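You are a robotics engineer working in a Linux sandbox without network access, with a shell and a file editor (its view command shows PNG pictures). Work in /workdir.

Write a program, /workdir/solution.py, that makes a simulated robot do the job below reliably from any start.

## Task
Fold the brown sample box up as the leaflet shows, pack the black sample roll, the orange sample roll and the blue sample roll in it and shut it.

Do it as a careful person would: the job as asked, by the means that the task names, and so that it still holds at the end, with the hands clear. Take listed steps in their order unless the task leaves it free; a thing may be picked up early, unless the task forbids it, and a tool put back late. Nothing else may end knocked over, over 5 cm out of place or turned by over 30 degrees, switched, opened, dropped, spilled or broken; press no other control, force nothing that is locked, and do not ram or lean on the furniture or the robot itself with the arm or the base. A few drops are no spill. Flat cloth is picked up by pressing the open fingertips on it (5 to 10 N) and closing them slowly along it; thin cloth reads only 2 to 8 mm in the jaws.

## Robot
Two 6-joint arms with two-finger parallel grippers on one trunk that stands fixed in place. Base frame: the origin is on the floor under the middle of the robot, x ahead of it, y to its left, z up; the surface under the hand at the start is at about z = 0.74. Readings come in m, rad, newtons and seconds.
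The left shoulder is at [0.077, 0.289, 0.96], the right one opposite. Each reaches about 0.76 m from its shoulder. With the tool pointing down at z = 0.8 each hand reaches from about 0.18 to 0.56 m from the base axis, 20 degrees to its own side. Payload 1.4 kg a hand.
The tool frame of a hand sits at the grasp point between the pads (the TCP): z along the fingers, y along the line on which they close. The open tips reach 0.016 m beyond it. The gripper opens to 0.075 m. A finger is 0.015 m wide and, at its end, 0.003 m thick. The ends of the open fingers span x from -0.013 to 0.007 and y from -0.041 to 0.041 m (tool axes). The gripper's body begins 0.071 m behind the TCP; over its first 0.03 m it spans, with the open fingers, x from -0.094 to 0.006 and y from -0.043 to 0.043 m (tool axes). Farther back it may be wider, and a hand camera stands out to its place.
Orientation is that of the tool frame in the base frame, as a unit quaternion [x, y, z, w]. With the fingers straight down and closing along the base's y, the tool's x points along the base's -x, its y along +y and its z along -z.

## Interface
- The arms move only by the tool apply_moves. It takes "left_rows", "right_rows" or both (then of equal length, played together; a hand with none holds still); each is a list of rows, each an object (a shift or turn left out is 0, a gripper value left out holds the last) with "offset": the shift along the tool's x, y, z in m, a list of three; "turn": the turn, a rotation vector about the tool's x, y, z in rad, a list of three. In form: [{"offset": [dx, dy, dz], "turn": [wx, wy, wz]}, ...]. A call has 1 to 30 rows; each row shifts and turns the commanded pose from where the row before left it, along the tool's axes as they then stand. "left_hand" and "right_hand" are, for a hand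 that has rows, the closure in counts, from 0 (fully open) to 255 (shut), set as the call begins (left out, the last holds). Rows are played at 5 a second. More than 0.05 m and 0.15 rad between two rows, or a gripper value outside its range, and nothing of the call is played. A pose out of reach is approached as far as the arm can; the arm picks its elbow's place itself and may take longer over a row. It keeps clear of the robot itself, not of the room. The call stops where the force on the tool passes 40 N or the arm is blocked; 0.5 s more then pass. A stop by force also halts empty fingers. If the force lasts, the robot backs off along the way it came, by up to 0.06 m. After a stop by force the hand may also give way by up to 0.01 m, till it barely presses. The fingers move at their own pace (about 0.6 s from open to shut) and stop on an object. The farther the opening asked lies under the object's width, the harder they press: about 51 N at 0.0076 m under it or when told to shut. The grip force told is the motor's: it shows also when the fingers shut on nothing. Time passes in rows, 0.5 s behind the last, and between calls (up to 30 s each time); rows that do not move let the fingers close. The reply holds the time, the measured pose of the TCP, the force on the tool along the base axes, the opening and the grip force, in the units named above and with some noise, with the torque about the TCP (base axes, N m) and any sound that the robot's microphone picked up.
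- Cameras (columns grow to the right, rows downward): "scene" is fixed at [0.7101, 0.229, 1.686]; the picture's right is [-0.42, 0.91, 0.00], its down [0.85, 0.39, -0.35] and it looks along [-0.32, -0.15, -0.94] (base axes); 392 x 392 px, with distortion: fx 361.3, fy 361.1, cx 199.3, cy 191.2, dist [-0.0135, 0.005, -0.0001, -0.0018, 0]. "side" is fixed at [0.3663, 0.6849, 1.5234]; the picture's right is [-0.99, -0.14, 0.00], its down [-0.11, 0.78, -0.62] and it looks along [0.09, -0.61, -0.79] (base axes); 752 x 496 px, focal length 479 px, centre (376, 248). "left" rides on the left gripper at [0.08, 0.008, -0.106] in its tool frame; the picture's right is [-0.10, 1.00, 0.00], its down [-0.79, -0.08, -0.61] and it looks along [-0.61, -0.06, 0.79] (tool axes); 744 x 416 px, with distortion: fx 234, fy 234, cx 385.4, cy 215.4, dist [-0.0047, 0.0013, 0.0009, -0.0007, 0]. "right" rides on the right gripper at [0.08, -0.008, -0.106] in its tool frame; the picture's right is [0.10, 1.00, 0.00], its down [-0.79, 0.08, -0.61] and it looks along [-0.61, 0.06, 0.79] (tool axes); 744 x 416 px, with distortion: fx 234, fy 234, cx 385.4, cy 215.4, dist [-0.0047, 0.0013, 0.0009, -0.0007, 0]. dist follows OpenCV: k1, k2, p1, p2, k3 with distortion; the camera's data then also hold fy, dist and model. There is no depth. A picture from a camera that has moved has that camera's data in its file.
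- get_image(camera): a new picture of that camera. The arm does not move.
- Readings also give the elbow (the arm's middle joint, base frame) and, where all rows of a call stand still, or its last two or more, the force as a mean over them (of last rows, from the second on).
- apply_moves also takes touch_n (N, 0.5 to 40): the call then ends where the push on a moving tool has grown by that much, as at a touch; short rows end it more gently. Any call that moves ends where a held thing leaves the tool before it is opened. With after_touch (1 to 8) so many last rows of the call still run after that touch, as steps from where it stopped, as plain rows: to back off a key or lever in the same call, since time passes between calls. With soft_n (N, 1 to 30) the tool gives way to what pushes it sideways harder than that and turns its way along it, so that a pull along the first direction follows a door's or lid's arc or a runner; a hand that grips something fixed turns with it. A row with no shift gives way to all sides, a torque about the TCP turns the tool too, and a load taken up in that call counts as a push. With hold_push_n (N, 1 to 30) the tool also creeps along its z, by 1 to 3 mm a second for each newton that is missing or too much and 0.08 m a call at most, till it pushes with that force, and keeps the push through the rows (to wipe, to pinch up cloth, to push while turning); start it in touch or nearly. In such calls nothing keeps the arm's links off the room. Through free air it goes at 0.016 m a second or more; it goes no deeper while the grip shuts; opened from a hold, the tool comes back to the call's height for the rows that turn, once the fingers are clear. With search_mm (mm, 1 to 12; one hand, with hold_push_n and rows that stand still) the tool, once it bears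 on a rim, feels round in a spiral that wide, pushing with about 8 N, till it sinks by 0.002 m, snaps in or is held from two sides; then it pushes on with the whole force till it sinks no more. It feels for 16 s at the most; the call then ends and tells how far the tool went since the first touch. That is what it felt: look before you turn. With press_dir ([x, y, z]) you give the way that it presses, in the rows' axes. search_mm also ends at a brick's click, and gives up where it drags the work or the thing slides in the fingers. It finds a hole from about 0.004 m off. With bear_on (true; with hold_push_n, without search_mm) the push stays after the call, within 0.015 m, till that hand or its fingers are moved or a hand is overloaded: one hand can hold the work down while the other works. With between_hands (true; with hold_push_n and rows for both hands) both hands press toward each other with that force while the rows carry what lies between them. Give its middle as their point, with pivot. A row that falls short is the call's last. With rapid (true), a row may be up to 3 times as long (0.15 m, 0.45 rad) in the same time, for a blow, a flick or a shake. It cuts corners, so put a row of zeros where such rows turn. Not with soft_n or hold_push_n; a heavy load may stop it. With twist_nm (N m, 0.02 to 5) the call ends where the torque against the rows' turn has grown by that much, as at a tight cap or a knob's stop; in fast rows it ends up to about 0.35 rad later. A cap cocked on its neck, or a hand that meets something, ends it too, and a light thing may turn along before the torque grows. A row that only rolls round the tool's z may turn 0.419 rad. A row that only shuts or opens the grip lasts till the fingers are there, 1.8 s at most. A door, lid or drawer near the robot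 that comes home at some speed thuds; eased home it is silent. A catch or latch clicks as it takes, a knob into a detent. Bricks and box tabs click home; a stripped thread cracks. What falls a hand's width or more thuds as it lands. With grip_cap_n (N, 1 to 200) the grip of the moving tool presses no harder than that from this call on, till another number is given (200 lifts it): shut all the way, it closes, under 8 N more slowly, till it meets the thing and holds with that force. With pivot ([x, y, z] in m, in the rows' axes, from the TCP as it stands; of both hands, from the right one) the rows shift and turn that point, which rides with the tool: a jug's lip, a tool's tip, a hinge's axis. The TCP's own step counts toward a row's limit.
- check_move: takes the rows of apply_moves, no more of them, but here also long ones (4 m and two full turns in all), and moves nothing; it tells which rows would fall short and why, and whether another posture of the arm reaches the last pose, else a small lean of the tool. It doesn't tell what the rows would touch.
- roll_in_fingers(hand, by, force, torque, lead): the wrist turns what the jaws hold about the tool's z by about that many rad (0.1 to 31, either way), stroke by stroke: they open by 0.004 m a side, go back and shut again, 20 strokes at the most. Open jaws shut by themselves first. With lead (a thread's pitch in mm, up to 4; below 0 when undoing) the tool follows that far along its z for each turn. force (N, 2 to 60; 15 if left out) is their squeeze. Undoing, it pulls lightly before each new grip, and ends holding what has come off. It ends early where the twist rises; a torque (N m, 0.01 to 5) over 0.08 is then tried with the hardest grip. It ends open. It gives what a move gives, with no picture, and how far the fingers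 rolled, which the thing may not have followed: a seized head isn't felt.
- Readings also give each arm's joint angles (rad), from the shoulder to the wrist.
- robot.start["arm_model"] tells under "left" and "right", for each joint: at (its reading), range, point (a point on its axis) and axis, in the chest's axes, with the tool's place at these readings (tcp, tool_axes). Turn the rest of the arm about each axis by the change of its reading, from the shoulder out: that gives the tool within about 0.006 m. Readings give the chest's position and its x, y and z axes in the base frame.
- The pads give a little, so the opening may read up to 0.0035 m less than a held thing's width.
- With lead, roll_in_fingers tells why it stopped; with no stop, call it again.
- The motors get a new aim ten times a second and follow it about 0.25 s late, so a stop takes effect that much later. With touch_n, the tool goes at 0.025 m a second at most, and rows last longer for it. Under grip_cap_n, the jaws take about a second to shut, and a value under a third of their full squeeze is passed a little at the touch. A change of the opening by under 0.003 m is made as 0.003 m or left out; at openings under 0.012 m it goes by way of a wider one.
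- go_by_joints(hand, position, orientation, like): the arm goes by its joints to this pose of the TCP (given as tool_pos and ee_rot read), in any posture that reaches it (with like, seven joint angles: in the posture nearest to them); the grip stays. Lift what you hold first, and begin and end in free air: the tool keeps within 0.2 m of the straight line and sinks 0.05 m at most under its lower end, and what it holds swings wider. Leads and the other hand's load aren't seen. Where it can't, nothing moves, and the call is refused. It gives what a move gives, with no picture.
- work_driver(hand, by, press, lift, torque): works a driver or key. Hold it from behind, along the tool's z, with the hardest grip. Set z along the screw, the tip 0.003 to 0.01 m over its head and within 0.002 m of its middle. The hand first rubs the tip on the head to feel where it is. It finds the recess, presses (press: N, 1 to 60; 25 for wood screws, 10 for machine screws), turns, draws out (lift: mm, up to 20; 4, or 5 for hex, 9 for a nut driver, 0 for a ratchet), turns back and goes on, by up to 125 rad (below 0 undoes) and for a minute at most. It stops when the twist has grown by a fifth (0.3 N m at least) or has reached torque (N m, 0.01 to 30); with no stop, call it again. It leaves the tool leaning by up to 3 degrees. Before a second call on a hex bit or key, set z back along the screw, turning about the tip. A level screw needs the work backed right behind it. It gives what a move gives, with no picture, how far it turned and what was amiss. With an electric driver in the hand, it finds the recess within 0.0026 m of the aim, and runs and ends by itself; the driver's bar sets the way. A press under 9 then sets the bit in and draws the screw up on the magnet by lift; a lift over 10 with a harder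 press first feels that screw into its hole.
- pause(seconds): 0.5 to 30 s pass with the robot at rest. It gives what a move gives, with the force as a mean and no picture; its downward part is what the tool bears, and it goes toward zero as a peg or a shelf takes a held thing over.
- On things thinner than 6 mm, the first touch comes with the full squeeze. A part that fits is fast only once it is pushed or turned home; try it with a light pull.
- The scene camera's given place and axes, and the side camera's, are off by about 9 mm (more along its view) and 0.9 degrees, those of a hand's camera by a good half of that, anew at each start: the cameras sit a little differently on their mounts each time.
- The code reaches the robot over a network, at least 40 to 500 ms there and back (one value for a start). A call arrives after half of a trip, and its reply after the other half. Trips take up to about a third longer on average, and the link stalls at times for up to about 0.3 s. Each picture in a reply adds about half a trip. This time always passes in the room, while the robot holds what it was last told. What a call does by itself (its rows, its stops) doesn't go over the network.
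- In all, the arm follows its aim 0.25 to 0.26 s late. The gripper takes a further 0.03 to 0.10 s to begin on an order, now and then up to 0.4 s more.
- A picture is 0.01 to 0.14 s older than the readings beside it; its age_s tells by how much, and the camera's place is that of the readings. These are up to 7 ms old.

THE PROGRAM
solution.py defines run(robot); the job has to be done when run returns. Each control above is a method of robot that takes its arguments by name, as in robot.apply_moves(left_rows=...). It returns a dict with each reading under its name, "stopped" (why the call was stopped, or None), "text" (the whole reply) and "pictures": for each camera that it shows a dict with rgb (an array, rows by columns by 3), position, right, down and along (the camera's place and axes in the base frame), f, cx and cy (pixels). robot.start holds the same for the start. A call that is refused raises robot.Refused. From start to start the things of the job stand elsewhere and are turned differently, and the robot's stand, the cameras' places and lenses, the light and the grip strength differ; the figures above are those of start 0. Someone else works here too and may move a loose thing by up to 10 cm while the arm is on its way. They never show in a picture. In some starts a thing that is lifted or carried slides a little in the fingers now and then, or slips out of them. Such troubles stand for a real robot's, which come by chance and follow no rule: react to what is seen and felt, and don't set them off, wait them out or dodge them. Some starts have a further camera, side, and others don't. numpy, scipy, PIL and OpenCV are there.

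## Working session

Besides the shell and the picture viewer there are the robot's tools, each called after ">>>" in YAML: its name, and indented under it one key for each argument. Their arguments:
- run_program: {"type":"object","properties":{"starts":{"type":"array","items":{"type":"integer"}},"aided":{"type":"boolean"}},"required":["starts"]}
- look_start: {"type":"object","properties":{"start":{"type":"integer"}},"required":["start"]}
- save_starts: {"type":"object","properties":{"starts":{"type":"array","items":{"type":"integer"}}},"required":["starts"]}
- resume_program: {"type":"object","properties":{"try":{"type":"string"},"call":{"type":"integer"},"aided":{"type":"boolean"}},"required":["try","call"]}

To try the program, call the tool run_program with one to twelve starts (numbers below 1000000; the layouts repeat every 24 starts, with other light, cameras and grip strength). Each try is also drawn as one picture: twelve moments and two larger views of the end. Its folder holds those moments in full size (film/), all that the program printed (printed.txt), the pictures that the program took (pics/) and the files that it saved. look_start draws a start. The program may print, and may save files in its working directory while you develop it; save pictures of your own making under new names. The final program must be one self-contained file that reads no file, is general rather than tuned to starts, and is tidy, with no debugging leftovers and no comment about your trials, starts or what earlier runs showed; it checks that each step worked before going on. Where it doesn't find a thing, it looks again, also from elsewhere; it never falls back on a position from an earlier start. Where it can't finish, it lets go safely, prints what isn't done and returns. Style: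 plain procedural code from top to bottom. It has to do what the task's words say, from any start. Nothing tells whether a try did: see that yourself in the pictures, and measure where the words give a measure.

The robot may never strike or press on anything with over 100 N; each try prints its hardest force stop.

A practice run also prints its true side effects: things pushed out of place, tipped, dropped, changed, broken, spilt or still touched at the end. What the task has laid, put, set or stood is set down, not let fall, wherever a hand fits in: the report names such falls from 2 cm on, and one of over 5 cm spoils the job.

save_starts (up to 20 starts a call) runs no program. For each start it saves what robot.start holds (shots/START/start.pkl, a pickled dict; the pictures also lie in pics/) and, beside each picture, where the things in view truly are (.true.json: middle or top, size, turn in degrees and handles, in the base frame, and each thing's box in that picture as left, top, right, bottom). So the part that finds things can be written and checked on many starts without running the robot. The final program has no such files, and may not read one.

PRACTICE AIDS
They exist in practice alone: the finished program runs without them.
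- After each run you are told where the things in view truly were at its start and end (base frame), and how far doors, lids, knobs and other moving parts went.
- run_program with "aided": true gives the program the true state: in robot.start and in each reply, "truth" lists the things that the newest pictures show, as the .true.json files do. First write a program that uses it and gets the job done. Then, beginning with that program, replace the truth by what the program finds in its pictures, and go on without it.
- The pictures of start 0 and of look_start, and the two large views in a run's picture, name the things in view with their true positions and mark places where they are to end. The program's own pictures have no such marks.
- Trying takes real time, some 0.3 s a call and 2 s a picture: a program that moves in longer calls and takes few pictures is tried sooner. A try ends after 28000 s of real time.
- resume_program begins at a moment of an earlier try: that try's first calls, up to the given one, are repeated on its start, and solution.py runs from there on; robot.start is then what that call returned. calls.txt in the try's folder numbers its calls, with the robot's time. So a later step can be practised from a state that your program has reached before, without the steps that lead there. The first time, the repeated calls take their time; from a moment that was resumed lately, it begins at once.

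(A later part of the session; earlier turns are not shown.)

>>> run_program:
  starts: [1,2,4,6,7,9,11,14,16,18,19,22]
  aided: true

```text
start 1: the program ran to its end; ended at 243 s after 158 calls; force stops 4, the hardest at 40 N; side effects: none; picture: runs/069_start1/film.png
truly, at the start (base frame, m): brown sample box middle [0.503, 0.089, 0.741], turned -5.0 degrees; black sample roll middle [0.617, -0.125, 0.752], turned -38.0 degrees; brown sample box inside top [0.503, 0.091, 0.743], turned -5.0 degrees; orange sample roll middle [0.382, -0.118, 0.752], turned -114.0 degrees; blue sample roll middle [0.291, 0.074, 0.752], turned -145.0 degrees; brown sample box left front ear middle [0.393, -0.008, 0.741], turned to 0.0 degrees (shut 90.0, open 0.0); brown sample box inner wall middle [0.489, -0.061, 0.741], turned to 0.0 degrees (shut 90.0, open 0.0); brown sample box left side middle [0.403, 0.098, 0.741], turned to 0.0 degrees (shut 90.0, open 0.0); brown sample box wall top middle [0.491, -0.039, 0.741], turned to 0.0 degrees (shut 90.0, open 0.0); brown sample box left back ear middle [0.413, 0.203, 0.741], turned to 0.0 degrees (shut 90.0, open 0.0); brown sample box front wall middle [0.493, -0.016, 0.741], turned to -0.0 degrees (shut 90.0, open 0.0); brown sample box left lid wing middle [0.431, 0.305, 0.741], turned to 0.0 degrees (shut 90.0, open 0.0); brown sample box back wall middle [0.513, 0.194, 0.741], turned to -0.0 degrees (shut 90.0, open 0.0); brown sample box right front ear middle [0.593, -0.027, 0.741], turned to 0.0 degrees (shut 90.0, open 0.0); brown sample box lid middle [0.522, 0.294, 0.741], turned to 0.0 degrees (shut 90.0, open 0.0); brown sample box right side middle [0.603, 0.08, 0.741], turned to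 0.0 degrees (shut 90.0, open 0.0)
truly, at the end (base frame, m): brown sample box middle [0.436, 0.055, 0.742], turned 5.0 degrees; black sample roll middle [0.537, -0.325, 0.752], turned -37.0 degrees; brown sample box inside top [0.436, 0.056, 0.743], turned 5.0 degrees; orange sample roll middle [0.371, -0.318, 0.752], turned -113.0 degrees; blue sample roll middle [0.276, -0.324, 0.752], turned -145.0 degrees; brown sample box left side middle [0.335, 0.047, 0.742], turned to -0.0 degrees (shut 90.0, open 0.0); brown sample box left front ear middle [0.344, -0.06, 0.742], turned to 0.1 degrees (shut 90.0, open 0.0); brown sample box right back ear middle [0.527, 0.167, 0.742], turned to 0.0 degrees (shut 90.0, open 0.0); brown sample box front wall middle [0.444, -0.051, 0.742], turned to 0.0 degrees (shut 90.0, open 0.0); brown sample box wall top middle [0.446, -0.073, 0.742], turned to -0.0 degrees (shut 90.0, open 0.0); brown sample box right side middle [0.536, 0.063, 0.742], turned to 0.0 degrees (shut 90.0, open 0.0); brown sample box inner wall middle [0.448, -0.095, 0.742], turned to -0.0 degrees (shut 90.0, open 0.0); brown sample box left back ear middle [0.327, 0.151, 0.742], turned to 0.1 degrees (shut 90.0, open 0.0); leaflet middle [0.736, 0.23, 0.873], turned -90.0 degrees; brown sample box right lid wing middle [0.51, 0.27, 0.741], turned to 0.0 degrees (shut 90.0, open 0.0); brown sample box back wall middle [0.427, 0.16, 0.742], turned to -0.0 degrees (shut 90.0, open 0.0)
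truly, parts that move: brown sample box left front ear turns from 90 (shut) to 0 (open) degrees: 0 at the start, 0 to 0.1 on the way, 0.1 at the end; brown sample box inner wall turns from 90 (shut) to 0 (open) degrees: 0 at the start, 0 to 0 on the way, -0 at the end; brown sample box left side turns from 90 (shut) to 0 (open) degrees: 0 at the start, -0.1 to 0 on the way, -0 at the end; brown sample box wall top turns from 90 (shut) to 0 (open) degrees: 0 at the start, 0 to 0 on the way, -0 at the end; brown sample box left back ear turns from 90 (shut) to 0 (open) degrees: 0 at the start, 0 to 0.1 on the way, 0.1 at the end; brown sample box front wall turns from 90 (shut) to 0 (open) degrees: -0 at the start, -0 to -0 on the way, 0 at the end; brown sample box left lid wing turns from 90 (shut) to 0 (open) degrees: 0 at the start, 0 to 0 on the way, 0 at the end; brown sample box back wall turns from 90 (shut) to 0 (open) degrees: -0 at the start, -0 to -0 on the way, -0 at the end
Trouble when trying to move the rolls out of the way: the black roll has moved
Trouble when trying to fold the side walls up: the left hand did not get where it was sent
Trouble when trying to fold the side walls up: stopped in row 1 (left hand): the force on the tool passed its limit at 40 N (the readings are from aft
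Trouble when trying to fold the side walls up: stopped in row 1 (left hand): the force on the tool passed its limit at 40 N (the readings are from aft
The job is not done: I could not fold the side walls up, nor any step after that.
END step 3 t242

start 2: the program ran to its end; ended at 1503 s after 701 calls; force stops 0; side effects: none; picture: runs/069_start2/film.png
truly, at the start (base frame, m): brown sample box middle [0.506, 0.041, 0.741], turned 7.0 degrees; black sample roll middle [0.584, -0.191, 0.752], turned -45.0 degrees; brown sample box inside top [0.506, 0.042, 0.743], turned 7.0 degrees; orange sample roll middle [0.396, -0.208, 0.752], turned -149.0 degrees; blue sample roll middle [0.45, -0.342, 0.752], turned 61.0 degrees; brown sample box left back ear middle [0.394, 0.133, 0.741], turned to 0.0 degrees (shut 90.0, open 0.0); brown sample box left side middle [0.406, 0.028, 0.741], turned to 0.0 degrees (shut 90.0, open 0.0); brown sample box left lid wing middle [0.39, 0.237, 0.741], turned to 0.0 degrees (shut 90.0, open 0.0); brown sample box left front ear middle [0.419, -0.077, 0.741], turned to 0.0 degrees (shut 90.0, open 0.0); brown sample box back wall middle [0.493, 0.146, 0.741], turned to -0.0 degrees (shut 90.0, open 0.0); brown sample box lid middle [0.481, 0.245, 0.741], turned to 0.0 degrees (shut 90.0, open 0.0); brown sample box inner wall middle [0.524, -0.108, 0.741], turned to 0.0 degrees (shut 90.0, open 0.0); brown sample box wall top middle [0.521, -0.087, 0.741], turned to 0.0 degrees (shut 90.0, open 0.0); brown sample box front wall middle [0.519, -0.064, 0.741], turned to -0.0 degrees (shut 90.0, open 0.0); brown sample box right back ear middle [0.593, 0.157, 0.741], turned to 0.0 degrees (shut 90.0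, open 0.0); brown sample box right side middle [0.606, 0.053, 0.741], turned to 0.0 degrees (shut 90.0, open 0.0)
truly, at the end (base frame, m): brown sample box middle [0.405, 0.059, 0.741], turned 10.0 degrees; black sample roll middle [0.39, 0.087, 0.755], turned -41.0 degrees; brown sample box inside top [0.405, 0.061, 0.743], turned 10.0 degrees; blue sample roll middle [0.372, 0.016, 0.755], turned 74.0 degrees; brown sample box left back ear middle [0.332, 0.13, 0.76], turned to 89.3 degrees (shut 90.0, open 0.0); brown sample box back wall middle [0.389, 0.145, 0.761], turned to 86.5 degrees (shut 90.0, open 0.0); brown sample box right back ear middle [0.448, 0.152, 0.76], turned to 89.3 degrees (shut 90.0, open 0.0); brown sample box lid middle [0.404, 0.066, 0.782], turned to 91.6 degrees (shut 90.0, open 0.0); brown sample box left lid wing middle [0.328, 0.049, 0.768], turned to 88.9 degrees (shut 90.0, open 0.0); brown sample box left side middle [0.325, 0.044, 0.761], turned to 92.0 degrees (shut 90.0, open 0.0); brown sample box left front ear middle [0.363, -0.033, 0.76], turned to 89.5 degrees (shut 90.0, open 0.0); brown sample box right lid wing middle [0.48, 0.077, 0.768], turned to 88.0 degrees (shut 90.0, open 0.0); brown sample box lid flap middle [0.421, -0.027, 0.791], turned to -20.1 degrees (shut 90.0, open 0.0); brown sample box right side middle [0.484, 0.074, 0.761], turned to 92.0 degrees (shut 90.0, open 0.0); brown sample box wall top middle [0.42, -0.023, 0.78], turned to 80.6 degrees (shut 90.0, open 0.0); brown sample box front wall middle [0.42, -0.026, 0.761], turned to 89.3 degrees (shut 90.0, open 0.0)
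truly, parts that move: brown sample box left back ear turns from 90 (shut) to 0 (open) degrees: 0 at the start, -32.9 to 150 on the way, 89.3 at the end; brown sample box left side turns from 90 (shut) to 0 (open) degrees: 0 at the start, -0.1 to 149.1 on the way, 92 at the end; brown sample box left lid wing turns from 90 (shut) to 0 (open) degrees: 0 at the start, 0 to 149 on the way, 88.9 at the end; brown sample box left front ear turns from 90 (shut) to 0 (open) degrees: 0 at the start, -32.2 to 145.5 on the way, 89.5 at the end; brown sample box back wall turns from 90 (shut) to 0 (open) degrees: -0 at the start, -1.5 to 86.7 on the way, 86.5 at the end; brown sample box lid turns from 90 (shut) to 0 (open) degrees: 0 at the start, -0.7 to 95.8 on the way, 91.6 at the end; brown sample box inner wall turns from 90 (shut) to 0 (open) degrees: 0 at the start, 0 to 109.1 on the way, 98.2 at the end; brown sample box wall top turns from 90 (shut) to 0 (open) degrees: 0 at the start, 0 to 98.5 on the way, 80.6 at the end
Trouble when trying to fold the side walls up: the left hand did not get where it was sent
Trouble when trying to pack the orange roll: the orange roll is not where it should be
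To shut the lid did not work at once.
END step 15 t1503 LS92 RS92 LFE90 RFE90? LBE89 RBE89 FW89? WT81/78 IW98?/100 BW86 LID92 FL-20/83 LW89 RW88

start 4: the program ran to its end; ended at 653 s after 301 calls; force stops 0; side effects: sample box front is still touched; sample box left front ear is still touched; picture: runs/069_start4/film.png
truly, at the start (base frame, m): brown sample box middle [0.405, 0.128, 0.741], turned 8.0 degrees; black sample roll middle [0.38, -0.342, 0.752], turned -37.0 degrees; brown sample box inside top [0.405, 0.13, 0.743], turned 8.0 degrees; orange sample roll middle [0.26, -0.105, 0.752], turned -5.0 degrees; blue sample roll middle [0.448, -0.202, 0.752], turned 49.0 degrees; brown sample box left side middle [0.305, 0.114, 0.741], turned to 0.0 degrees (shut 90.0, open 0.0); brown sample box left front ear middle [0.321, 0.008, 0.741], turned to 0.0 degrees (shut 90.0, open 0.0); brown sample box left back ear middle [0.291, 0.218, 0.741], turned to 0.0 degrees (shut 90.0, open 0.0); brown sample box front wall middle [0.42, 0.023, 0.741], turned to -0.0 degrees (shut 90.0, open 0.0); brown sample box wall top middle [0.423, 0.001, 0.741], turned to 0.0 degrees (shut 90.0, open 0.0); brown sample box inner wall middle [0.426, -0.021, 0.741], turned to 0.0 degrees (shut 90.0, open 0.0); brown sample box back wall middle [0.39, 0.233, 0.741], turned to -0.0 degrees (shut 90.0, open 0.0); brown sample box left lid wing middle [0.285, 0.322, 0.741], turned to 0.0 degrees (shut 90.0, open 0.0); brown sample box right side middle [0.505, 0.142, 0.741], turned to 0.0 degrees (shut 90.0, open 0.0); brown sample box right front ear middle [0.52, 0.037, 0.741], turned to 0.0 degrees (shut 90.0, open 0.0); brown sample box lid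 middle [0.376, 0.332, 0.741], turned to 0.0 degrees (shut 90.0, open 0.0)
truly, at the end (base frame, m): brown sample box middle [0.312, -0.301, 0.864], turned 4.0 degrees; black sample roll middle [0.38, -0.342, 0.752], turned -37.0 degrees; brown sample box inside top [0.312, -0.299, 0.865], turned 4.0 degrees; orange sample roll middle [0.275, -0.34, 0.752], turned -5.0 degrees; blue sample roll middle [0.464, -0.317, 0.752], turned 50.0 degrees; brown sample box left front ear middle [0.276, -0.375, 0.935], turned to 81.9 degrees (shut 90.0, open 0.0); brown sample box wall top middle [0.342, -0.385, 0.935], turned to 23.3 degrees (shut 90.0, open 0.0); brown sample box front wall middle [0.334, -0.383, 0.914], turned to 57.4 degrees (shut 90.0, open 0.0); brown sample box inner wall middle [0.348, -0.377, 0.954], turned to 7.3 degrees (shut 90.0, open 0.0); brown sample box left side middle [0.238, -0.298, 0.908], turned to 81.5 degrees (shut 90.0, open 0.0); brown sample box right front ear middle [0.388, -0.367, 0.893], turned to 86.3 degrees (shut 90.0, open 0.0); brown sample box right side middle [0.395, -0.288, 0.855], turned to 88.6 degrees (shut 90.0, open 0.0); brown sample box left back ear middle [0.244, -0.22, 0.873], turned to 89.3 degrees (shut 90.0, open 0.0); brown sample box back wall middle [0.293, -0.204, 0.826], turned to 1.6 degrees (shut 90.0, open 0.0); brown sample box right back ear middle [0.359, -0.212, 0.831], turned to 87.0 degrees (shut 90.0, open 0.0); brown sample box left lid wing middle [0.189, -0.113, 0.824], turned to 0.7 degrees (shut 90.0, open 0.0)
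truly, parts that move: brown sample box left side turns from 90 (shut) to 0 (open) degrees: 0 at the start, -0.1 to 147.4 on the way, 81.5 at the end; brown sample box left front ear turns from 90 (shut) to 0 (open) degrees: 0 at the start, -27.7 to 144.5 on the way, 81.9 at the end; brown sample box left back ear turns from 90 (shut) to 0 (open) degrees: 0 at the start, -27.8 to 150.7 on the way, 89.3 at the end; brown sample box front wall turns from 90 (shut) to 0 (open) degrees: -0 at the start, -1 to 90.8 on the way, 57.4 at the end; brown sample box wall top turns from 90 (shut) to 0 (open) degrees: 0 at the start, 0 to 98.2 on the way, 23.3 at the end; brown sample box inner wall turns from 90 (shut) to 0 (open) degrees: 0 at the start, 0 to 23 on the way, 7.3 at the end; brown sample box back wall turns from 90 (shut) to 0 (open) degrees: -0 at the start, -5.8 to 13 on the way, 1.6 at the end; brown sample box left lid wing turns from 90 (shut) to 0 (open) degrees: 0 at the start, 0 to 1.4 on the way, 0.7 at the end
Trouble when trying to roll the inner wall over: the pinch did not bring the inner wall to the front wall
Trouble when trying to roll the inner wall over: no camera shows the box
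Trouble when trying to roll the inner wall over: no camera shows the box
The job is not done: I could not roll the inner wall over, nor any step after that.
END step 7 t652 LS82/88 RS89 LFE82/86 RFE86/84 LBE89 RBE87 FW57/31 WT23/-1 IW7/-0 LID-0?/-3

start 6: the program ran to its end; ended at 464 s after 288 calls; force stops 0; side effects: none; picture: runs/069_start6/film.png
truly, at the start (base frame, m): brown sample box middle [0.483, 0.025, 0.741], turned -7.0 degrees; black sample roll middle [0.449, -0.33, 0.752], turned -35.0 degrees; brown sample box inside top [0.484, 0.026, 0.743], turned -7.0 degrees; orange sample roll middle [0.457, -0.193, 0.752], turned 166.0 degrees; blue sample roll middle [0.699, -0.322, 0.752], turned 30.0 degrees; brown sample box left side middle [0.384, 0.037, 0.741], turned to 0.0 degrees (shut 90.0, open 0.0); brown sample box left front ear middle [0.371, -0.069, 0.741], turned to 0.0 degrees (shut 90.0, open 0.0); brown sample box left back ear middle [0.397, 0.141, 0.741], turned to 0.0 degrees (shut 90.0, open 0.0); brown sample box inner wall middle [0.465, -0.124, 0.741], turned to 0.0 degrees (shut 90.0, open 0.0); brown sample box wall top middle [0.468, -0.102, 0.741], turned to 0.0 degrees (shut 90.0, open 0.0); brown sample box front wall middle [0.47, -0.08, 0.741], turned to -0.0 degrees (shut 90.0, open 0.0); brown sample box back wall middle [0.497, 0.13, 0.741], turned to -0.0 degrees (shut 90.0, open 0.0); brown sample box left lid wing middle [0.419, 0.243, 0.741], turned to 0.0 degrees (shut 90.0, open 0.0); brown sample box right front ear middle [0.57, -0.094, 0.741], turned to 0.0 degrees (shut 90.0, open 0.0); brown sample box lid middle [0.509, 0.229, 0.741], turned to 0.0 degrees (shut 90.0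, open 0.0); brown sample box right side middle [0.583, 0.012, 0.741], turned to 0.0 degrees (shut 90.0, open 0.0)
truly, at the end (base frame, m): brown sample box middle [0.471, 0.007, 0.742], turned -4.0 degrees; black sample roll middle [0.536, -0.332, 0.752], turned -39.0 degrees; brown sample box inside top [0.471, 0.008, 0.743], turned -4.0 degrees; orange sample roll middle [0.356, -0.326, 0.752], turned 166.0 degrees; blue sample roll middle [0.596, -0.318, 0.766], turned 104.0 degrees; brown sample box left lid wing middle [0.396, 0.222, 0.742], turned to 0.0 degrees (shut 90.0, open 0.0); brown sample box lid flap middle [0.494, 0.308, 0.742], turned to 0.0 degrees (shut 90.0, open 0.0); brown sample box lid middle [0.487, 0.212, 0.742], turned to 0.0 degrees (shut 90.0, open 0.0); brown sample box left back ear middle [0.379, 0.119, 0.742], turned to 0.1 degrees (shut 90.0, open 0.0); brown sample box inner wall middle [0.46, -0.143, 0.742], turned to -0.0 degrees (shut 90.0, open 0.0); brown sample box left front ear middle [0.363, -0.092, 0.742], turned to 0.1 degrees (shut 90.0, open 0.0); brown sample box wall top middle [0.462, -0.121, 0.742], turned to -0.0 degrees (shut 90.0, open 0.0); brown sample box front wall middle [0.463, -0.099, 0.742], turned to 0.0 degrees (shut 90.0, open 0.0); brown sample box back wall middle [0.479, 0.112, 0.742], turned to -0.0 degrees (shut 90.0, open 0.0); brown sample box right lid wing middle [0.578, 0.208, 0.741], turned to 0.0 degrees (shut 90.0, open 0.0); brown sample box left side middle [0.371, 0.014, 0.742], turned to -0.0 degrees (shut 90.0, open 0.0)
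truly, parts that move: brown sample box left side turns from 90 (shut) to 0 (open) degrees: 0 at the start, -0.1 to 0 on the way, -0 at the end; brown sample box left front ear turns from 90 (shut) to 0 (open) degrees: 0 at the start, 0 to 0.2 on the way, 0.1 at the end; brown sample box left back ear turns from 90 (shut) to 0 (open) degrees: 0 at the start, 0 to 0.1 on the way, 0.1 at the end; brown sample box inner wall turns from 90 (shut) to 0 (open) degrees: 0 at the start, 0 to 0 on the way, -0 at the end; brown sample box wall top turns from 90 (shut) to 0 (open) degrees: 0 at the start, 0 to 0 on the way, -0 at the end; brown sample box front wall turns from 90 (shut) to 0 (open) degrees: -0 at the start, -0 to -0 on the way, 0 at the end; brown sample box back wall turns from 90 (shut) to 0 (open) degrees: -0 at the start, -0 to -0 on the way, -0 at the end; brown sample box left lid wing turns from 90 (shut) to 0 (open) degrees: 0 at the start, 0 to 0 on the way, 0 at the end
Trouble when trying to fold the side walls up: the left hand did not get where it was sent
Trouble when trying to fold the side walls up: the left hand did not get where it was sent
Trouble when trying to fold the side walls up: the left hand did not get where it was sent
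The job is not done: I could not fold the side walls up, nor any step after that.
END step 3 t464 LW0/4

start 7: the program ran to its end; ended at 1265 s after 622 calls; force stops 0; side effects: none; picture: runs/069_start7/film.png
truly, at the start (base frame, m): brown sample box middle [0.407, -0.028, 0.741], turned -30.0 degrees; black sample roll middle [0.361, -0.279, 0.752], turned 122.0 degrees; brown sample box inside top [0.407, -0.027, 0.743], turned -30.0 degrees; orange sample roll middle [0.537, -0.268, 0.752], turned 5.0 degrees; blue sample roll middle [0.618, -0.199, 0.752], turned -168.0 degrees; brown sample box left side middle [0.319, 0.021, 0.741], turned to 0.0 degrees (shut 90.0, open 0.0); brown sample box left front ear middle [0.267, -0.072, 0.741], turned to 0.0 degrees (shut 90.0, open 0.0); brown sample box inner wall middle [0.332, -0.159, 0.741], turned to 0.0 degrees (shut 90.0, open 0.0); brown sample box left back ear middle [0.371, 0.112, 0.741], turned to 0.0 degrees (shut 90.0, open 0.0); brown sample box wall top middle [0.343, -0.14, 0.741], turned to 0.0 degrees (shut 90.0, open 0.0); brown sample box front wall middle [0.354, -0.12, 0.741], turned to -0.0 degrees (shut 90.0, open 0.0); brown sample box right front ear middle [0.441, -0.171, 0.741], turned to 0.0 degrees (shut 90.0, open 0.0); brown sample box back wall middle [0.459, 0.064, 0.741], turned to -0.0 degrees (shut 90.0, open 0.0); brown sample box left lid wing middle [0.43, 0.198, 0.741], turned to 0.0 degrees (shut 90.0, open 0.0); brown sample box right side middle [0.494, -0.078, 0.741], turned to 0.0 degrees (shut 90.0, open 0.0); brown sample box lid middle [0.508, 0.151, 0.741], turned to 0.0 degrees (shut 90.0, open 0.0)
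truly, at the end (base frame, m): brown sample box middle [0.415, 0.076, 0.741], turned 14.0 degrees; black sample roll middle [0.392, 0.1, 0.755], turned 154.0 degrees; brown sample box inside top [0.415, 0.077, 0.743], turned 14.0 degrees; orange sample roll middle [0.444, 0.043, 0.755], turned 23.0 degrees; blue sample roll middle [0.373, 0.034, 0.755], turned -145.0 degrees; brown sample box lid middle [0.392, 0.166, 0.851], turned to 50.7 degrees (shut 90.0, open 0.0); brown sample box left lid wing middle [0.32, 0.133, 0.851], turned to 86.4 degrees (shut 90.0, open 0.0); brown sample box lid flap middle [0.4, 0.135, 0.933], turned to 68.4 degrees (shut 90.0, open 0.0); brown sample box right lid wing middle [0.471, 0.171, 0.851], turned to 86.6 degrees (shut 90.0, open 0.0); brown sample box back wall middle [0.391, 0.171, 0.756], turned to 51.3 degrees (shut 90.0, open 0.0); brown sample box left back ear middle [0.336, 0.142, 0.761], turned to 88.0 degrees (shut 90.0, open 0.0); brown sample box right back ear middle [0.452, 0.171, 0.76], turned to 89.3 degrees (shut 90.0, open 0.0); brown sample box left front ear middle [0.379, -0.02, 0.761], turned to 89.5 degrees (shut 90.0, open 0.0); brown sample box left side middle [0.336, 0.055, 0.761], turned to 88.2 degrees (shut 90.0, open 0.0); brown sample box wall top middle [0.436, -0.005, 0.78], turned to 80.5 degrees (shut 90.0, open 0.0); brown sample box front wall middle [0.437, -0.009, 0.761], turned to 89.3 degrees (shut 90.0, open 0.0)
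truly, parts that move: brown sample box left side turns from 90 (shut) to 0 (open) degrees: 0 at the start, -0.1 to 146.7 on the way, 88.2 at the end; brown sample box left front ear turns from 90 (shut) to 0 (open) degrees: 0 at the start, -25.4 to 145.2 on the way, 89.5 at the end; brown sample box inner wall turns from 90 (shut) to 0 (open) degrees: 0 at the start, 0 to 106.3 on the way, 98.2 at the end; brown sample box left back ear turns from 90 (shut) to 0 (open) degrees: 0 at the start, -25.9 to 151.8 on the way, 88 at the end; brown sample box wall top turns from 90 (shut) to 0 (open) degrees: 0 at the start, 0 to 98.5 on the way, 80.5 at the end; brown sample box front wall turns from 90 (shut) to 0 (open) degrees: -0 at the start, -0.2 to 90.8 on the way, 89.3 at the end; brown sample box right front ear turns from 90 (shut) to 0 (open) degrees: 0 at the start, -40.6 to 144.1 on the way, 89.5 at the end; brown sample box back wall turns from 90 (shut) to 0 (open) degrees: -0 at the start, -1.5 to 90.7 on the way, 51.3 at the end
Trouble when trying to shut the lid: it found no way there; nothing moved
Trouble when trying to shut the lid: the right hand did not get where it was sent
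Trouble when trying to shut the lid: the right hand did not get where it was sent
The job is not done: I could not shut the lid, nor any step after that.
END step 15 t1265 LS88 RS90? LFE90 RFE90? LBE88/91 RBE89 FW89 WT80/78 IW98?/100 BW51/47 LID51/13 FL68/83 LW86/91 RW87

start 9: the program ran to its end; ended at 368 s after 223 calls; force stops 0; side effects: none; picture: runs/069_start9/film.png
truly, at the start (base frame, m): brown sample box middle [0.455, 0.127, 0.741], turned -16.0 degrees; black sample roll middle [0.492, -0.212, 0.752], turned -70.0 degrees; brown sample box inside top [0.455, 0.129, 0.743], turned -16.0 degrees; orange sample roll middle [0.443, -0.119, 0.752], turned 0.0 degrees; blue sample roll middle [0.344, -0.157, 0.752], turned 34.0 degrees; brown sample box left front ear middle [0.329, 0.051, 0.741], turned to 0.0 degrees (shut 90.0, open 0.0); brown sample box left side middle [0.358, 0.154, 0.741], turned to 0.0 degrees (shut 90.0, open 0.0); brown sample box front wall middle [0.426, 0.025, 0.741], turned to -0.0 degrees (shut 90.0, open 0.0); brown sample box wall top middle [0.42, 0.004, 0.741], turned to 0.0 degrees (shut 90.0, open 0.0); brown sample box inner wall middle [0.414, -0.017, 0.741], turned to 0.0 degrees (shut 90.0, open 0.0); brown sample box left back ear middle [0.386, 0.255, 0.741], turned to 0.0 degrees (shut 90.0, open 0.0); brown sample box right front ear middle [0.523, -0.002, 0.741], turned to 0.0 degrees (shut 90.0, open 0.0); brown sample box back wall middle [0.483, 0.229, 0.741], turned to -0.0 degrees (shut 90.0, open 0.0); brown sample box right side middle [0.552, 0.1, 0.741], turned to 0.0 degrees (shut 90.0, open 0.0); brown sample box right back ear middle [0.579, 0.202, 0.741], turned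 to 0.0 degrees (shut 90.0, open 0.0); brown sample box left lid wing middle [0.423, 0.353, 0.741], turned to 0.0 degrees (shut 90.0, open 0.0)
truly, at the end (base frame, m): brown sample box middle [0.384, 0.165, 0.742], turned 1.0 degrees; black sample roll middle [0.536, -0.32, 0.752], turned -70.0 degrees; brown sample box inside top [0.384, 0.166, 0.743], turned 1.0 degrees; orange sample roll middle [0.439, -0.315, 0.752], turned 0.0 degrees; blue sample roll middle [0.335, -0.317, 0.752], turned 34.0 degrees; brown sample box left lid wing middle [0.29, 0.372, 0.742], turned to 1.5 degrees (shut 90.0, open 0.0); brown sample box lid middle [0.382, 0.371, 0.742], turned to 0.0 degrees (shut 90.0, open 0.0); brown sample box left back ear middle [0.283, 0.268, 0.745], turned to 0.1 degrees (shut 90.0, open 0.0); brown sample box lid flap middle [0.38, 0.467, 0.741], turned to -0.0 degrees (shut 90.0, open 0.0); brown sample box back wall middle [0.383, 0.27, 0.741], turned to -0.0 degrees (shut 90.0, open 0.0); brown sample box right lid wing middle [0.473, 0.375, 0.742], turned to 0.0 degrees (shut 90.0, open 0.0); brown sample box left side middle [0.284, 0.163, 0.745], turned to 9.1 degrees (shut 90.0, open 0.0); brown sample box right back ear middle [0.483, 0.271, 0.742], turned to -0.1 degrees (shut 90.0, open 0.0); brown sample box right side middle [0.485, 0.166, 0.742], turned to 1.1 degrees (shut 90.0, open 0.0); brown sample box left front ear middle [0.285, 0.057, 0.745], turned to 0.5 degrees (shut 90.0, open 0.0); brown sample box front wall middle [0.385, 0.059, 0.742], turned to 0.5 degrees (shut 90.0, open 0.0)
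truly, parts that move: brown sample box left front ear turns from 90 (shut) to 0 (open) degrees: 0 at the start, 0 to 0.5 on the way, 0.5 at the end; brown sample box left side turns from 90 (shut) to 0 (open) degrees: 0 at the start, -0.1 to 35 on the way, 9.1 at the end; brown sample box front wall turns from 90 (shut) to 0 (open) degrees: -0 at the start, -0 to 3.5 on the way, 0.5 at the end; brown sample box wall top turns from 90 (shut) to 0 (open) degrees: 0 at the start, 0 to 0 on the way, -0 at the end; brown sample box inner wall turns from 90 (shut) to 0 (open) degrees: 0 at the start, 0 to 0 on the way, -0 at the end; brown sample box left back ear turns from 90 (shut) to 0 (open) degrees: 0 at the start, 0 to 0.1 on the way, 0.1 at the end; brown sample box right front ear turns from 90 (shut) to 0 (open) degrees: 0 at the start, -0.1 to 0 on the way, -0.1 at the end; brown sample box back wall turns from 90 (shut) to 0 (open) degrees: -0 at the start, -0 to 9.9 on the way, -0 at the end
Trouble when trying to fold the side walls up: the fingers shut on nothing
Trouble when trying to fold the side walls up: the fingers shut on nothing
Trouble when trying to fold the side walls up: the fingers shut on nothing
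The job is not done: I could not fold the side walls up, nor any step after that.
END step 3 t368 LS9/7 LBE0/4

start 11: the program ran to its end; ended at 1529 s after 724 calls; force stops 0; side effects: none; picture: runs/069_start11/film.png
truly, at the start (base frame, m): brown sample box middle [0.458, 0.132, 0.741], turned -26.0 degrees; black sample roll middle [0.388, -0.299, 0.752], turned 162.0 degrees; brown sample box inside top [0.459, 0.133, 0.743], turned -26.0 degrees; orange sample roll middle [0.448, -0.158, 0.752], turned -160.0 degrees; blue sample roll middle [0.337, -0.13, 0.752], turned -23.0 degrees; brown sample box left front ear middle [0.321, 0.08, 0.741], turned to 0.0 degrees (shut 90.0, open 0.0); brown sample box left side middle [0.367, 0.176, 0.741], turned to 0.0 degrees (shut 90.0, open 0.0); brown sample box front wall middle [0.412, 0.037, 0.741], turned to -0.0 degrees (shut 90.0, open 0.0); brown sample box wall top middle [0.402, 0.017, 0.741], turned to 0.0 degrees (shut 90.0, open 0.0); brown sample box inner wall middle [0.392, -0.003, 0.741], turned to 0.0 degrees (shut 90.0, open 0.0); brown sample box left back ear middle [0.414, 0.27, 0.741], turned to 0.0 degrees (shut 90.0, open 0.0); brown sample box back wall middle [0.504, 0.227, 0.741], turned to -0.0 degrees (shut 90.0, open 0.0); brown sample box right front ear middle [0.501, -0.008, 0.741], turned to 0.0 degrees (shut 90.0, open 0.0); brown sample box right side middle [0.548, 0.088, 0.741], turned to 0.0 degrees (shut 90.0, open 0.0); brown sample box left lid wing middle [0.467, 0.36, 0.741], turned to 0.0 degrees (shut 90.0, open 0.0); brown sample box right back ear middle [0.594, 0.182, 0.741], turned to 0.0 degrees (shut 90.0, open 0.0)
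truly, at the end (base frame, m): brown sample box middle [0.431, 0.018, 0.741], turned 13.0 degrees; black sample roll middle [0.407, 0.049, 0.755], turned 173.0 degrees; brown sample box inside top [0.431, 0.02, 0.743], turned 13.0 degrees; orange sample roll middle [0.465, -0.003, 0.755], turned 110.0 degrees; blue sample roll middle [0.39, -0.026, 0.755], turned -9.0 degrees; brown sample box left back ear middle [0.355, 0.086, 0.76], turned to 89.6 degrees (shut 90.0, open 0.0); brown sample box back wall middle [0.412, 0.103, 0.761], turned to 89.2 degrees (shut 90.0, open 0.0); brown sample box left front ear middle [0.393, -0.076, 0.76], turned to 89.5 degrees (shut 90.0, open 0.0); brown sample box right back ear middle [0.471, 0.113, 0.761], turned to 89.5 degrees (shut 90.0, open 0.0); brown sample box wall top middle [0.45, -0.063, 0.78], turned to 80.2 degrees (shut 90.0, open 0.0); brown sample box front wall middle [0.451, -0.066, 0.761], turned to 89.3 degrees (shut 90.0, open 0.0); brown sample box inner wall middle [0.449, -0.059, 0.762], turned to 98.6 degrees (shut 90.0, open 0.0); brown sample box lid flap middle [0.448, -0.056, 0.758], turned to 87.0 degrees (shut 90.0, open 0.0); brown sample box lid middle [0.43, 0.024, 0.776], turned to 93.1 degrees (shut 90.0, open 0.0); brown sample box left lid wing middle [0.355, 0.004, 0.762], turned to 87.1 degrees (shut 90.0, open 0.0); brown sample box left side middle [0.352, 0.0, 0.761], turned to 90.0 degrees (shut 90.0, open 0.0)
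truly, parts that move: brown sample box left front ear turns from 90 (shut) to 0 (open) degrees: 0 at the start, -31.5 to 144.7 on the way, 89.5 at the end; brown sample box left side turns from 90 (shut) to 0 (open) degrees: 0 at the start, -0.1 to 148.9 on the way, 90 at the end; brown sample box front wall turns from 90 (shut) to 0 (open) degrees: -0 at the start, -2.9 to 93.6 on the way, 89.3 at the end; brown sample box wall top turns from 90 (shut) to 0 (open) degrees: 0 at the start, -0.1 to 98.4 on the way, 80.2 at the end; brown sample box inner wall turns from 90 (shut) to 0 (open) degrees: 0 at the start, -5.1 to 110.8 on the way, 98.6 at the end; brown sample box left back ear turns from 90 (shut) to 0 (open) degrees: 0 at the start, -32.2 to 150.6 on the way, 89.6 at the end; brown sample box back wall turns from 90 (shut) to 0 (open) degrees: -0 at the start, -0 to 90.7 on the way, 89.2 at the end; brown sample box right front ear turns from 90 (shut) to 0 (open) degrees: 0 at the start, -3.8 to 145.1 on the way, 89.5 at the end
Trouble when trying to roll the inner wall over: the inner wall does not pass the ears
Trouble when trying to roll the inner wall over: the pinch did not bring the inner wall to the front wall
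END step 15 t1529 LS90 RS89?/92 LFE90 RFE90? LBE90 RBE90 FW89 WT80/78 IW99 BW89 LID93/88 FL87/77 LW87/91 RW87?

start 14: the program ran to its end; ended at 1405 s after 662 calls; force stops 0; side effects: none; picture: runs/069_start14/film.png
truly, at the start (base frame, m): brown sample box middle [0.496, 0.073, 0.741], turned 6.0 degrees; black sample roll middle [0.59, -0.169, 0.752], turned 157.0 degrees; brown sample box inside top [0.496, 0.075, 0.743], turned 6.0 degrees; orange sample roll middle [0.405, -0.171, 0.752], turned -105.0 degrees; blue sample roll middle [0.697, -0.119, 0.752], turned -163.0 degrees; brown sample box left back ear middle [0.385, 0.167, 0.741], turned to 0.0 degrees (shut 90.0, open 0.0); brown sample box left side middle [0.396, 0.063, 0.741], turned to 0.0 degrees (shut 90.0, open 0.0); brown sample box left front ear middle [0.406, -0.043, 0.741], turned to 0.0 degrees (shut 90.0, open 0.0); brown sample box left lid wing middle [0.384, 0.272, 0.741], turned to 0.0 degrees (shut 90.0, open 0.0); brown sample box inner wall middle [0.511, -0.077, 0.741], turned to 0.0 degrees (shut 90.0, open 0.0); brown sample box wall top middle [0.508, -0.055, 0.741], turned to 0.0 degrees (shut 90.0, open 0.0); brown sample box back wall middle [0.485, 0.178, 0.741], turned to -0.0 degrees (shut 90.0, open 0.0); brown sample box front wall middle [0.506, -0.032, 0.741], turned to -0.0 degrees (shut 90.0, open 0.0); brown sample box lid middle [0.475, 0.278, 0.741], turned to 0.0 degrees (shut 90.0, open 0.0); brown sample box lid flap middle [0.466, 0.374, 0.741], turned to 0.0 degrees (shut 90.0, open 0.0); brown sample box right back ear middle [0.585, 0.187, 0.741], turned to 0.0 degrees (shut 90.0, open 0.0)
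truly, at the end (base frame, m): brown sample box middle [0.417, 0.057, 0.741], turned 9.0 degrees; black sample roll middle [0.4, 0.086, 0.755], turned 163.0 degrees; brown sample box inside top [0.417, 0.059, 0.743], turned 9.0 degrees; orange sample roll middle [0.445, 0.026, 0.755], turned -93.0 degrees; blue sample roll middle [0.381, 0.017, 0.755], turned -152.0 degrees; brown sample box left back ear middle [0.346, 0.131, 0.76], turned to 89.2 degrees (shut 90.0, open 0.0); brown sample box back wall middle [0.404, 0.144, 0.761], turned to 86.0 degrees (shut 90.0, open 0.0); brown sample box right back ear middle [0.464, 0.148, 0.76], turned to 89.2 degrees (shut 90.0, open 0.0); brown sample box lid middle [0.416, 0.065, 0.788], turned to 88.2 degrees (shut 90.0, open 0.0); brown sample box left lid wing middle [0.34, 0.049, 0.774], turned to 87.2 degrees (shut 90.0, open 0.0); brown sample box left side middle [0.337, 0.045, 0.761], turned to 90.2 degrees (shut 90.0, open 0.0); brown sample box left front ear middle [0.372, -0.034, 0.76], turned to 89.5 degrees (shut 90.0, open 0.0); brown sample box lid flap middle [0.43, -0.029, 0.791], turned to 26.6 degrees (shut 90.0, open 0.0); brown sample box wall top middle [0.43, -0.026, 0.78], turned to 80.2 degrees (shut 90.0, open 0.0); brown sample box front wall middle [0.43, -0.029, 0.761], turned to 89.3 degrees (shut 90.0, open 0.0); brown sample box right lid wing middle [0.493, 0.072, 0.774], turned to 87.3 degrees (shut 90.0, open 0.0)
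truly, parts that move: brown sample box left back ear turns from 90 (shut) to 0 (open) degrees: 0 at the start, -28.9 to 149.9 on the way, 89.2 at the end; brown sample box left side turns from 90 (shut) to 0 (open) degrees: 0 at the start, -0.1 to 148.2 on the way, 90.2 at the end; brown sample box left front ear turns from 90 (shut) to 0 (open) degrees: 0 at the start, -28.2 to 145.5 on the way, 89.5 at the end; brown sample box left lid wing turns from 90 (shut) to 0 (open) degrees: 0 at the start, 0 to 143.2 on the way, 87.2 at the end; brown sample box inner wall turns from 90 (shut) to 0 (open) degrees: 0 at the start, 0 to 109.5 on the way, 98.5 at the end; brown sample box wall top turns from 90 (shut) to 0 (open) degrees: 0 at the start, 0 to 98.3 on the way, 80.2 at the end; brown sample box back wall turns from 90 (shut) to 0 (open) degrees: -0 at the start, -2.6 to 86 on the way, 86 at the end; brown sample box front wall turns from 90 (shut) to 0 (open) degrees: -0 at the start, -1.1 to 90.9 on the way, 89.3 at the end
Trouble when trying to shut the lid: it found no way there; nothing moved
END step 15 t1405 LS90 RS90?/92 LFE90 RFE90? LBE89 RBE89 FW89 WT80/78 IW98?/100 BW86/99 LID88/83 FL27/80 LW87 RW87

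start 16: the program ran to its end; ended at 1224 s after 589 calls; force stops 0; side effects: none; picture: runs/069_start16/film.png
truly, at the start (base frame, m): brown sample box middle [0.401, 0.112, 0.741], turned 2.0 degrees; black sample roll middle [0.259, -0.205, 0.752], turned -180.0 degrees; brown sample box inside top [0.401, 0.114, 0.743], turned 2.0 degrees; orange sample roll middle [0.545, -0.114, 0.752], turned 149.0 degrees; blue sample roll middle [0.496, -0.197, 0.752], turned -14.0 degrees; brown sample box left side middle [0.301, 0.109, 0.741], turned to 0.0 degrees (shut 90.0, open 0.0); brown sample box left front ear middle [0.305, 0.003, 0.741], turned to 0.0 degrees (shut 90.0, open 0.0); brown sample box left back ear middle [0.298, 0.214, 0.741], turned to 0.0 degrees (shut 90.0, open 0.0); brown sample box front wall middle [0.405, 0.007, 0.741], turned to -0.0 degrees (shut 90.0, open 0.0); brown sample box inner wall middle [0.406, -0.038, 0.741], turned to 0.0 degrees (shut 90.0, open 0.0); brown sample box wall top middle [0.406, -0.016, 0.741], turned to 0.0 degrees (shut 90.0, open 0.0); brown sample box back wall middle [0.398, 0.218, 0.741], turned to -0.0 degrees (shut 90.0, open 0.0); brown sample box right side middle [0.502, 0.116, 0.741], turned to 0.0 degrees (shut 90.0, open 0.0); brown sample box right front ear middle [0.505, 0.009, 0.741], turned to 0.0 degrees (shut 90.0, open 0.0); brown sample box left lid wing middle [0.303, 0.318, 0.741], turned to 0.0 degrees (shut 90.0, open 0.0); brown sample box right back ear middle [0.498, 0.221, 0.741], turned to 0.0 degrees (shut 90.0, open 0.0)
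truly, at the end (base frame, m): brown sample box middle [0.393, 0.016, 0.741], turned 4.0 degrees; black sample roll middle [0.382, 0.051, 0.755], turned 99.0 degrees; brown sample box inside top [0.393, 0.017, 0.743], turned 4.0 degrees; orange sample roll middle [0.42, -0.014, 0.755], turned 157.0 degrees; blue sample roll middle [0.351, -0.019, 0.755], turned -9.0 degrees; brown sample box left back ear middle [0.328, 0.095, 0.76], turned to 89.9 degrees (shut 90.0, open 0.0); brown sample box back wall middle [0.387, 0.103, 0.761], turned to 87.7 degrees (shut 90.0, open 0.0); brown sample box lid flap middle [0.398, -0.065, 0.801], turned to 62.4 degrees (shut 90.0, open 0.0); brown sample box left front ear middle [0.341, -0.071, 0.76], turned to 89.5 degrees (shut 90.0, open 0.0); brown sample box wall top middle [0.399, -0.068, 0.78], turned to 80.4 degrees (shut 90.0, open 0.0); brown sample box right back ear middle [0.447, 0.103, 0.76], turned to 89.3 degrees (shut 90.0, open 0.0); brown sample box front wall middle [0.399, -0.071, 0.761], turned to 89.3 degrees (shut 90.0, open 0.0); brown sample box inner wall middle [0.398, -0.064, 0.762], turned to 98.3 degrees (shut 90.0, open 0.0); brown sample box right front ear middle [0.456, -0.064, 0.76], turned to 89.5 degrees (shut 90.0, open 0.0); brown sample box lid middle [0.393, 0.024, 0.796], turned to 80.8 degrees (shut 90.0, open 0.0); brown sample box left lid wing middle [0.316, 0.013, 0.782], turned to 89.5 degrees (shut 90.0, open 0.0)
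truly, parts that move: brown sample box left side turns from 90 (shut) to 0 (open) degrees: 0 at the start, 0 to 147.9 on the way, 90 at the end; brown sample box left front ear turns from 90 (shut) to 0 (open) degrees: 0 at the start, -27.8 to 144.4 on the way, 89.5 at the end; brown sample box left back ear turns from 90 (shut) to 0 (open) degrees: 0 at the start, -27.8 to 150.2 on the way, 89.9 at the end; brown sample box front wall turns from 90 (shut) to 0 (open) degrees: -0 at the start, -0.3 to 90.9 on the way, 89.3 at the end; brown sample box inner wall turns from 90 (shut) to 0 (open) degrees: 0 at the start, 0 to 109.1 on the way, 98.3 at the end; brown sample box wall top turns from 90 (shut) to 0 (open) degrees: 0 at the start, 0 to 98.3 on the way, 80.4 at the end; brown sample box back wall turns from 90 (shut) to 0 (open) degrees: -0 at the start, -7.1 to 90.7 on the way, 87.7 at the end; brown sample box right side turns from 90 (shut) to 0 (open) degrees: 0 at the start, 0 to 149.5 on the way, 90.1 at the end
END step 15 t1224 LS90? RS90?/92 LFE90 RFE90 LBE90 RBE89 FW89 WT80/79 IW98/100 BW88/85 LID81/89 FL62/79 LW90/92 RW87?

start 18: the program ran to its end; ended at 690 s after 325 calls; force stops 0; side effects: sample box front is still touched; sample box inner is still touched; picture: runs/069_start18/film.png
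truly, at the start (base frame, m): brown sample box middle [0.45, 0.085, 0.741], turned 36.0 degrees; black sample roll middle [0.494, -0.191, 0.752], turned 170.0 degrees; brown sample box inside top [0.449, 0.086, 0.743], turned 36.0 degrees; orange sample roll middle [0.598, -0.324, 0.752], turned 164.0 degrees; blue sample roll middle [0.716, -0.135, 0.752], turned -98.0 degrees; brown sample box left back ear middle [0.307, 0.111, 0.741], turned to 0.0 degrees (shut 90.0, open 0.0); brown sample box left side middle [0.369, 0.026, 0.741], turned to 0.0 degrees (shut 90.0, open 0.0); brown sample box back wall middle [0.388, 0.171, 0.741], turned to -0.0 degrees (shut 90.0, open 0.0); brown sample box left lid wing middle [0.253, 0.2, 0.741], turned to 0.0 degrees (shut 90.0, open 0.0); brown sample box lid middle [0.329, 0.252, 0.741], turned to 0.0 degrees (shut 90.0, open 0.0); brown sample box left front ear middle [0.432, -0.06, 0.741], turned to 0.0 degrees (shut 90.0, open 0.0); brown sample box right back ear middle [0.469, 0.229, 0.741], turned to 0.0 degrees (shut 90.0, open 0.0); brown sample box front wall middle [0.513, 0.0, 0.741], turned to -0.0 degrees (shut 90.0, open 0.0); brown sample box right side middle [0.532, 0.144, 0.741], turned to 0.0 degrees (shut 90.0, open 0.0); brown sample box right lid wing middle [0.401, 0.308, 0.741], turned to 0.0 degrees (shut 90.0, open 0.0); brown sample box wall top middle [0.526, -0.018, 0.741], turned to -0.0 degrees (shut 90.0, open 0.0)
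truly, at the end (base frame, m): brown sample box middle [0.283, -0.309, 0.873], turned -4.0 degrees; black sample roll middle [0.483, -0.318, 0.752], turned 172.0 degrees; brown sample box inside top [0.284, -0.307, 0.873], turned -4.0 degrees; orange sample roll middle [0.598, -0.324, 0.752], turned 164.0 degrees; blue sample roll middle [0.391, -0.318, 0.752], turned -101.0 degrees; brown sample box left front ear middle [0.279, -0.378, 0.95], turned to 89.4 degrees (shut 90.0, open 0.0); brown sample box front wall middle [0.317, -0.385, 0.906], turned to 89.0 degrees (shut 90.0, open 0.0); brown sample box inner wall middle [0.32, -0.371, 0.907], turned to 120.6 degrees (shut 90.0, open 0.0); brown sample box wall top middle [0.332, -0.376, 0.918], turned to 34.9 degrees (shut 90.0, open 0.0); brown sample box left side middle [0.244, -0.299, 0.947], turned to 87.6 degrees (shut 90.0, open 0.0); brown sample box right front ear middle [0.354, -0.384, 0.86], turned to 89.4 degrees (shut 90.0, open 0.0); brown sample box right side middle [0.35, -0.307, 0.821], turned to 87.7 degrees (shut 90.0, open 0.0); brown sample box left back ear middle [0.238, -0.216, 0.909], turned to 74.6 degrees (shut 90.0, open 0.0); brown sample box back wall middle [0.259, -0.21, 0.846], turned to -1.3 degrees (shut 90.0, open 0.0); brown sample box right back ear middle [0.318, -0.227, 0.817], turned to 89.3 degrees (shut 90.0, open 0.0); brown sample box lid middle [0.234, -0.116, 0.819], turned to -0.7 degrees (shut 90.0, open 0.0)
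truly, parts that move: brown sample box left back ear turns from 90 (shut) to 0 (open) degrees: 0 at the start, -27.8 to 151.1 on the way, 74.6 at the end; brown sample box left side turns from 90 (shut) to 0 (open) degrees: 0 at the start, 0 to 147.4 on the way, 87.6 at the end; brown sample box back wall turns from 90 (shut) to 0 (open) degrees: -0 at the start, -1.6 to 1.6 on the way, -1.3 at the end; brown sample box left lid wing turns from 90 (shut) to 0 (open) degrees: 0 at the start, 0 to 0 on the way, 0 at the end; brown sample box lid turns from 90 (shut) to 0 (open) degrees: 0 at the start, -0.8 to 0.9 on the way, -0.7 at the end; brown sample box left front ear turns from 90 (shut) to 0 (open) degrees: 0 at the start, -27.7 to 144.8 on the way, 89.4 at the end; brown sample box right back ear turns from 90 (shut) to 0 (open) degrees: 0 at the start, -36.6 to 150.1 on the way, 89.3 at the end; brown sample box front wall turns from 90 (shut) to 0 (open) degrees: -0 at the start, -0.7 to 91.9 on the way, 89 at the end
To raise the front wall did not work at once.
Trouble when trying to roll the inner wall over: the pinch did not bring the inner wall to the front wall
Trouble when trying to roll the inner wall over: the left hand did not get where it was sent
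Trouble when trying to roll the inner wall over: no camera shows the box
The job is not done: I could not roll the inner wall over, nor any step after that.
END step 7 t690 LS88/73 RS88 LFE89/85 RFE89/86 LBE75/87 RBE89/92 FW89/30 WT35/-0 IW121/0

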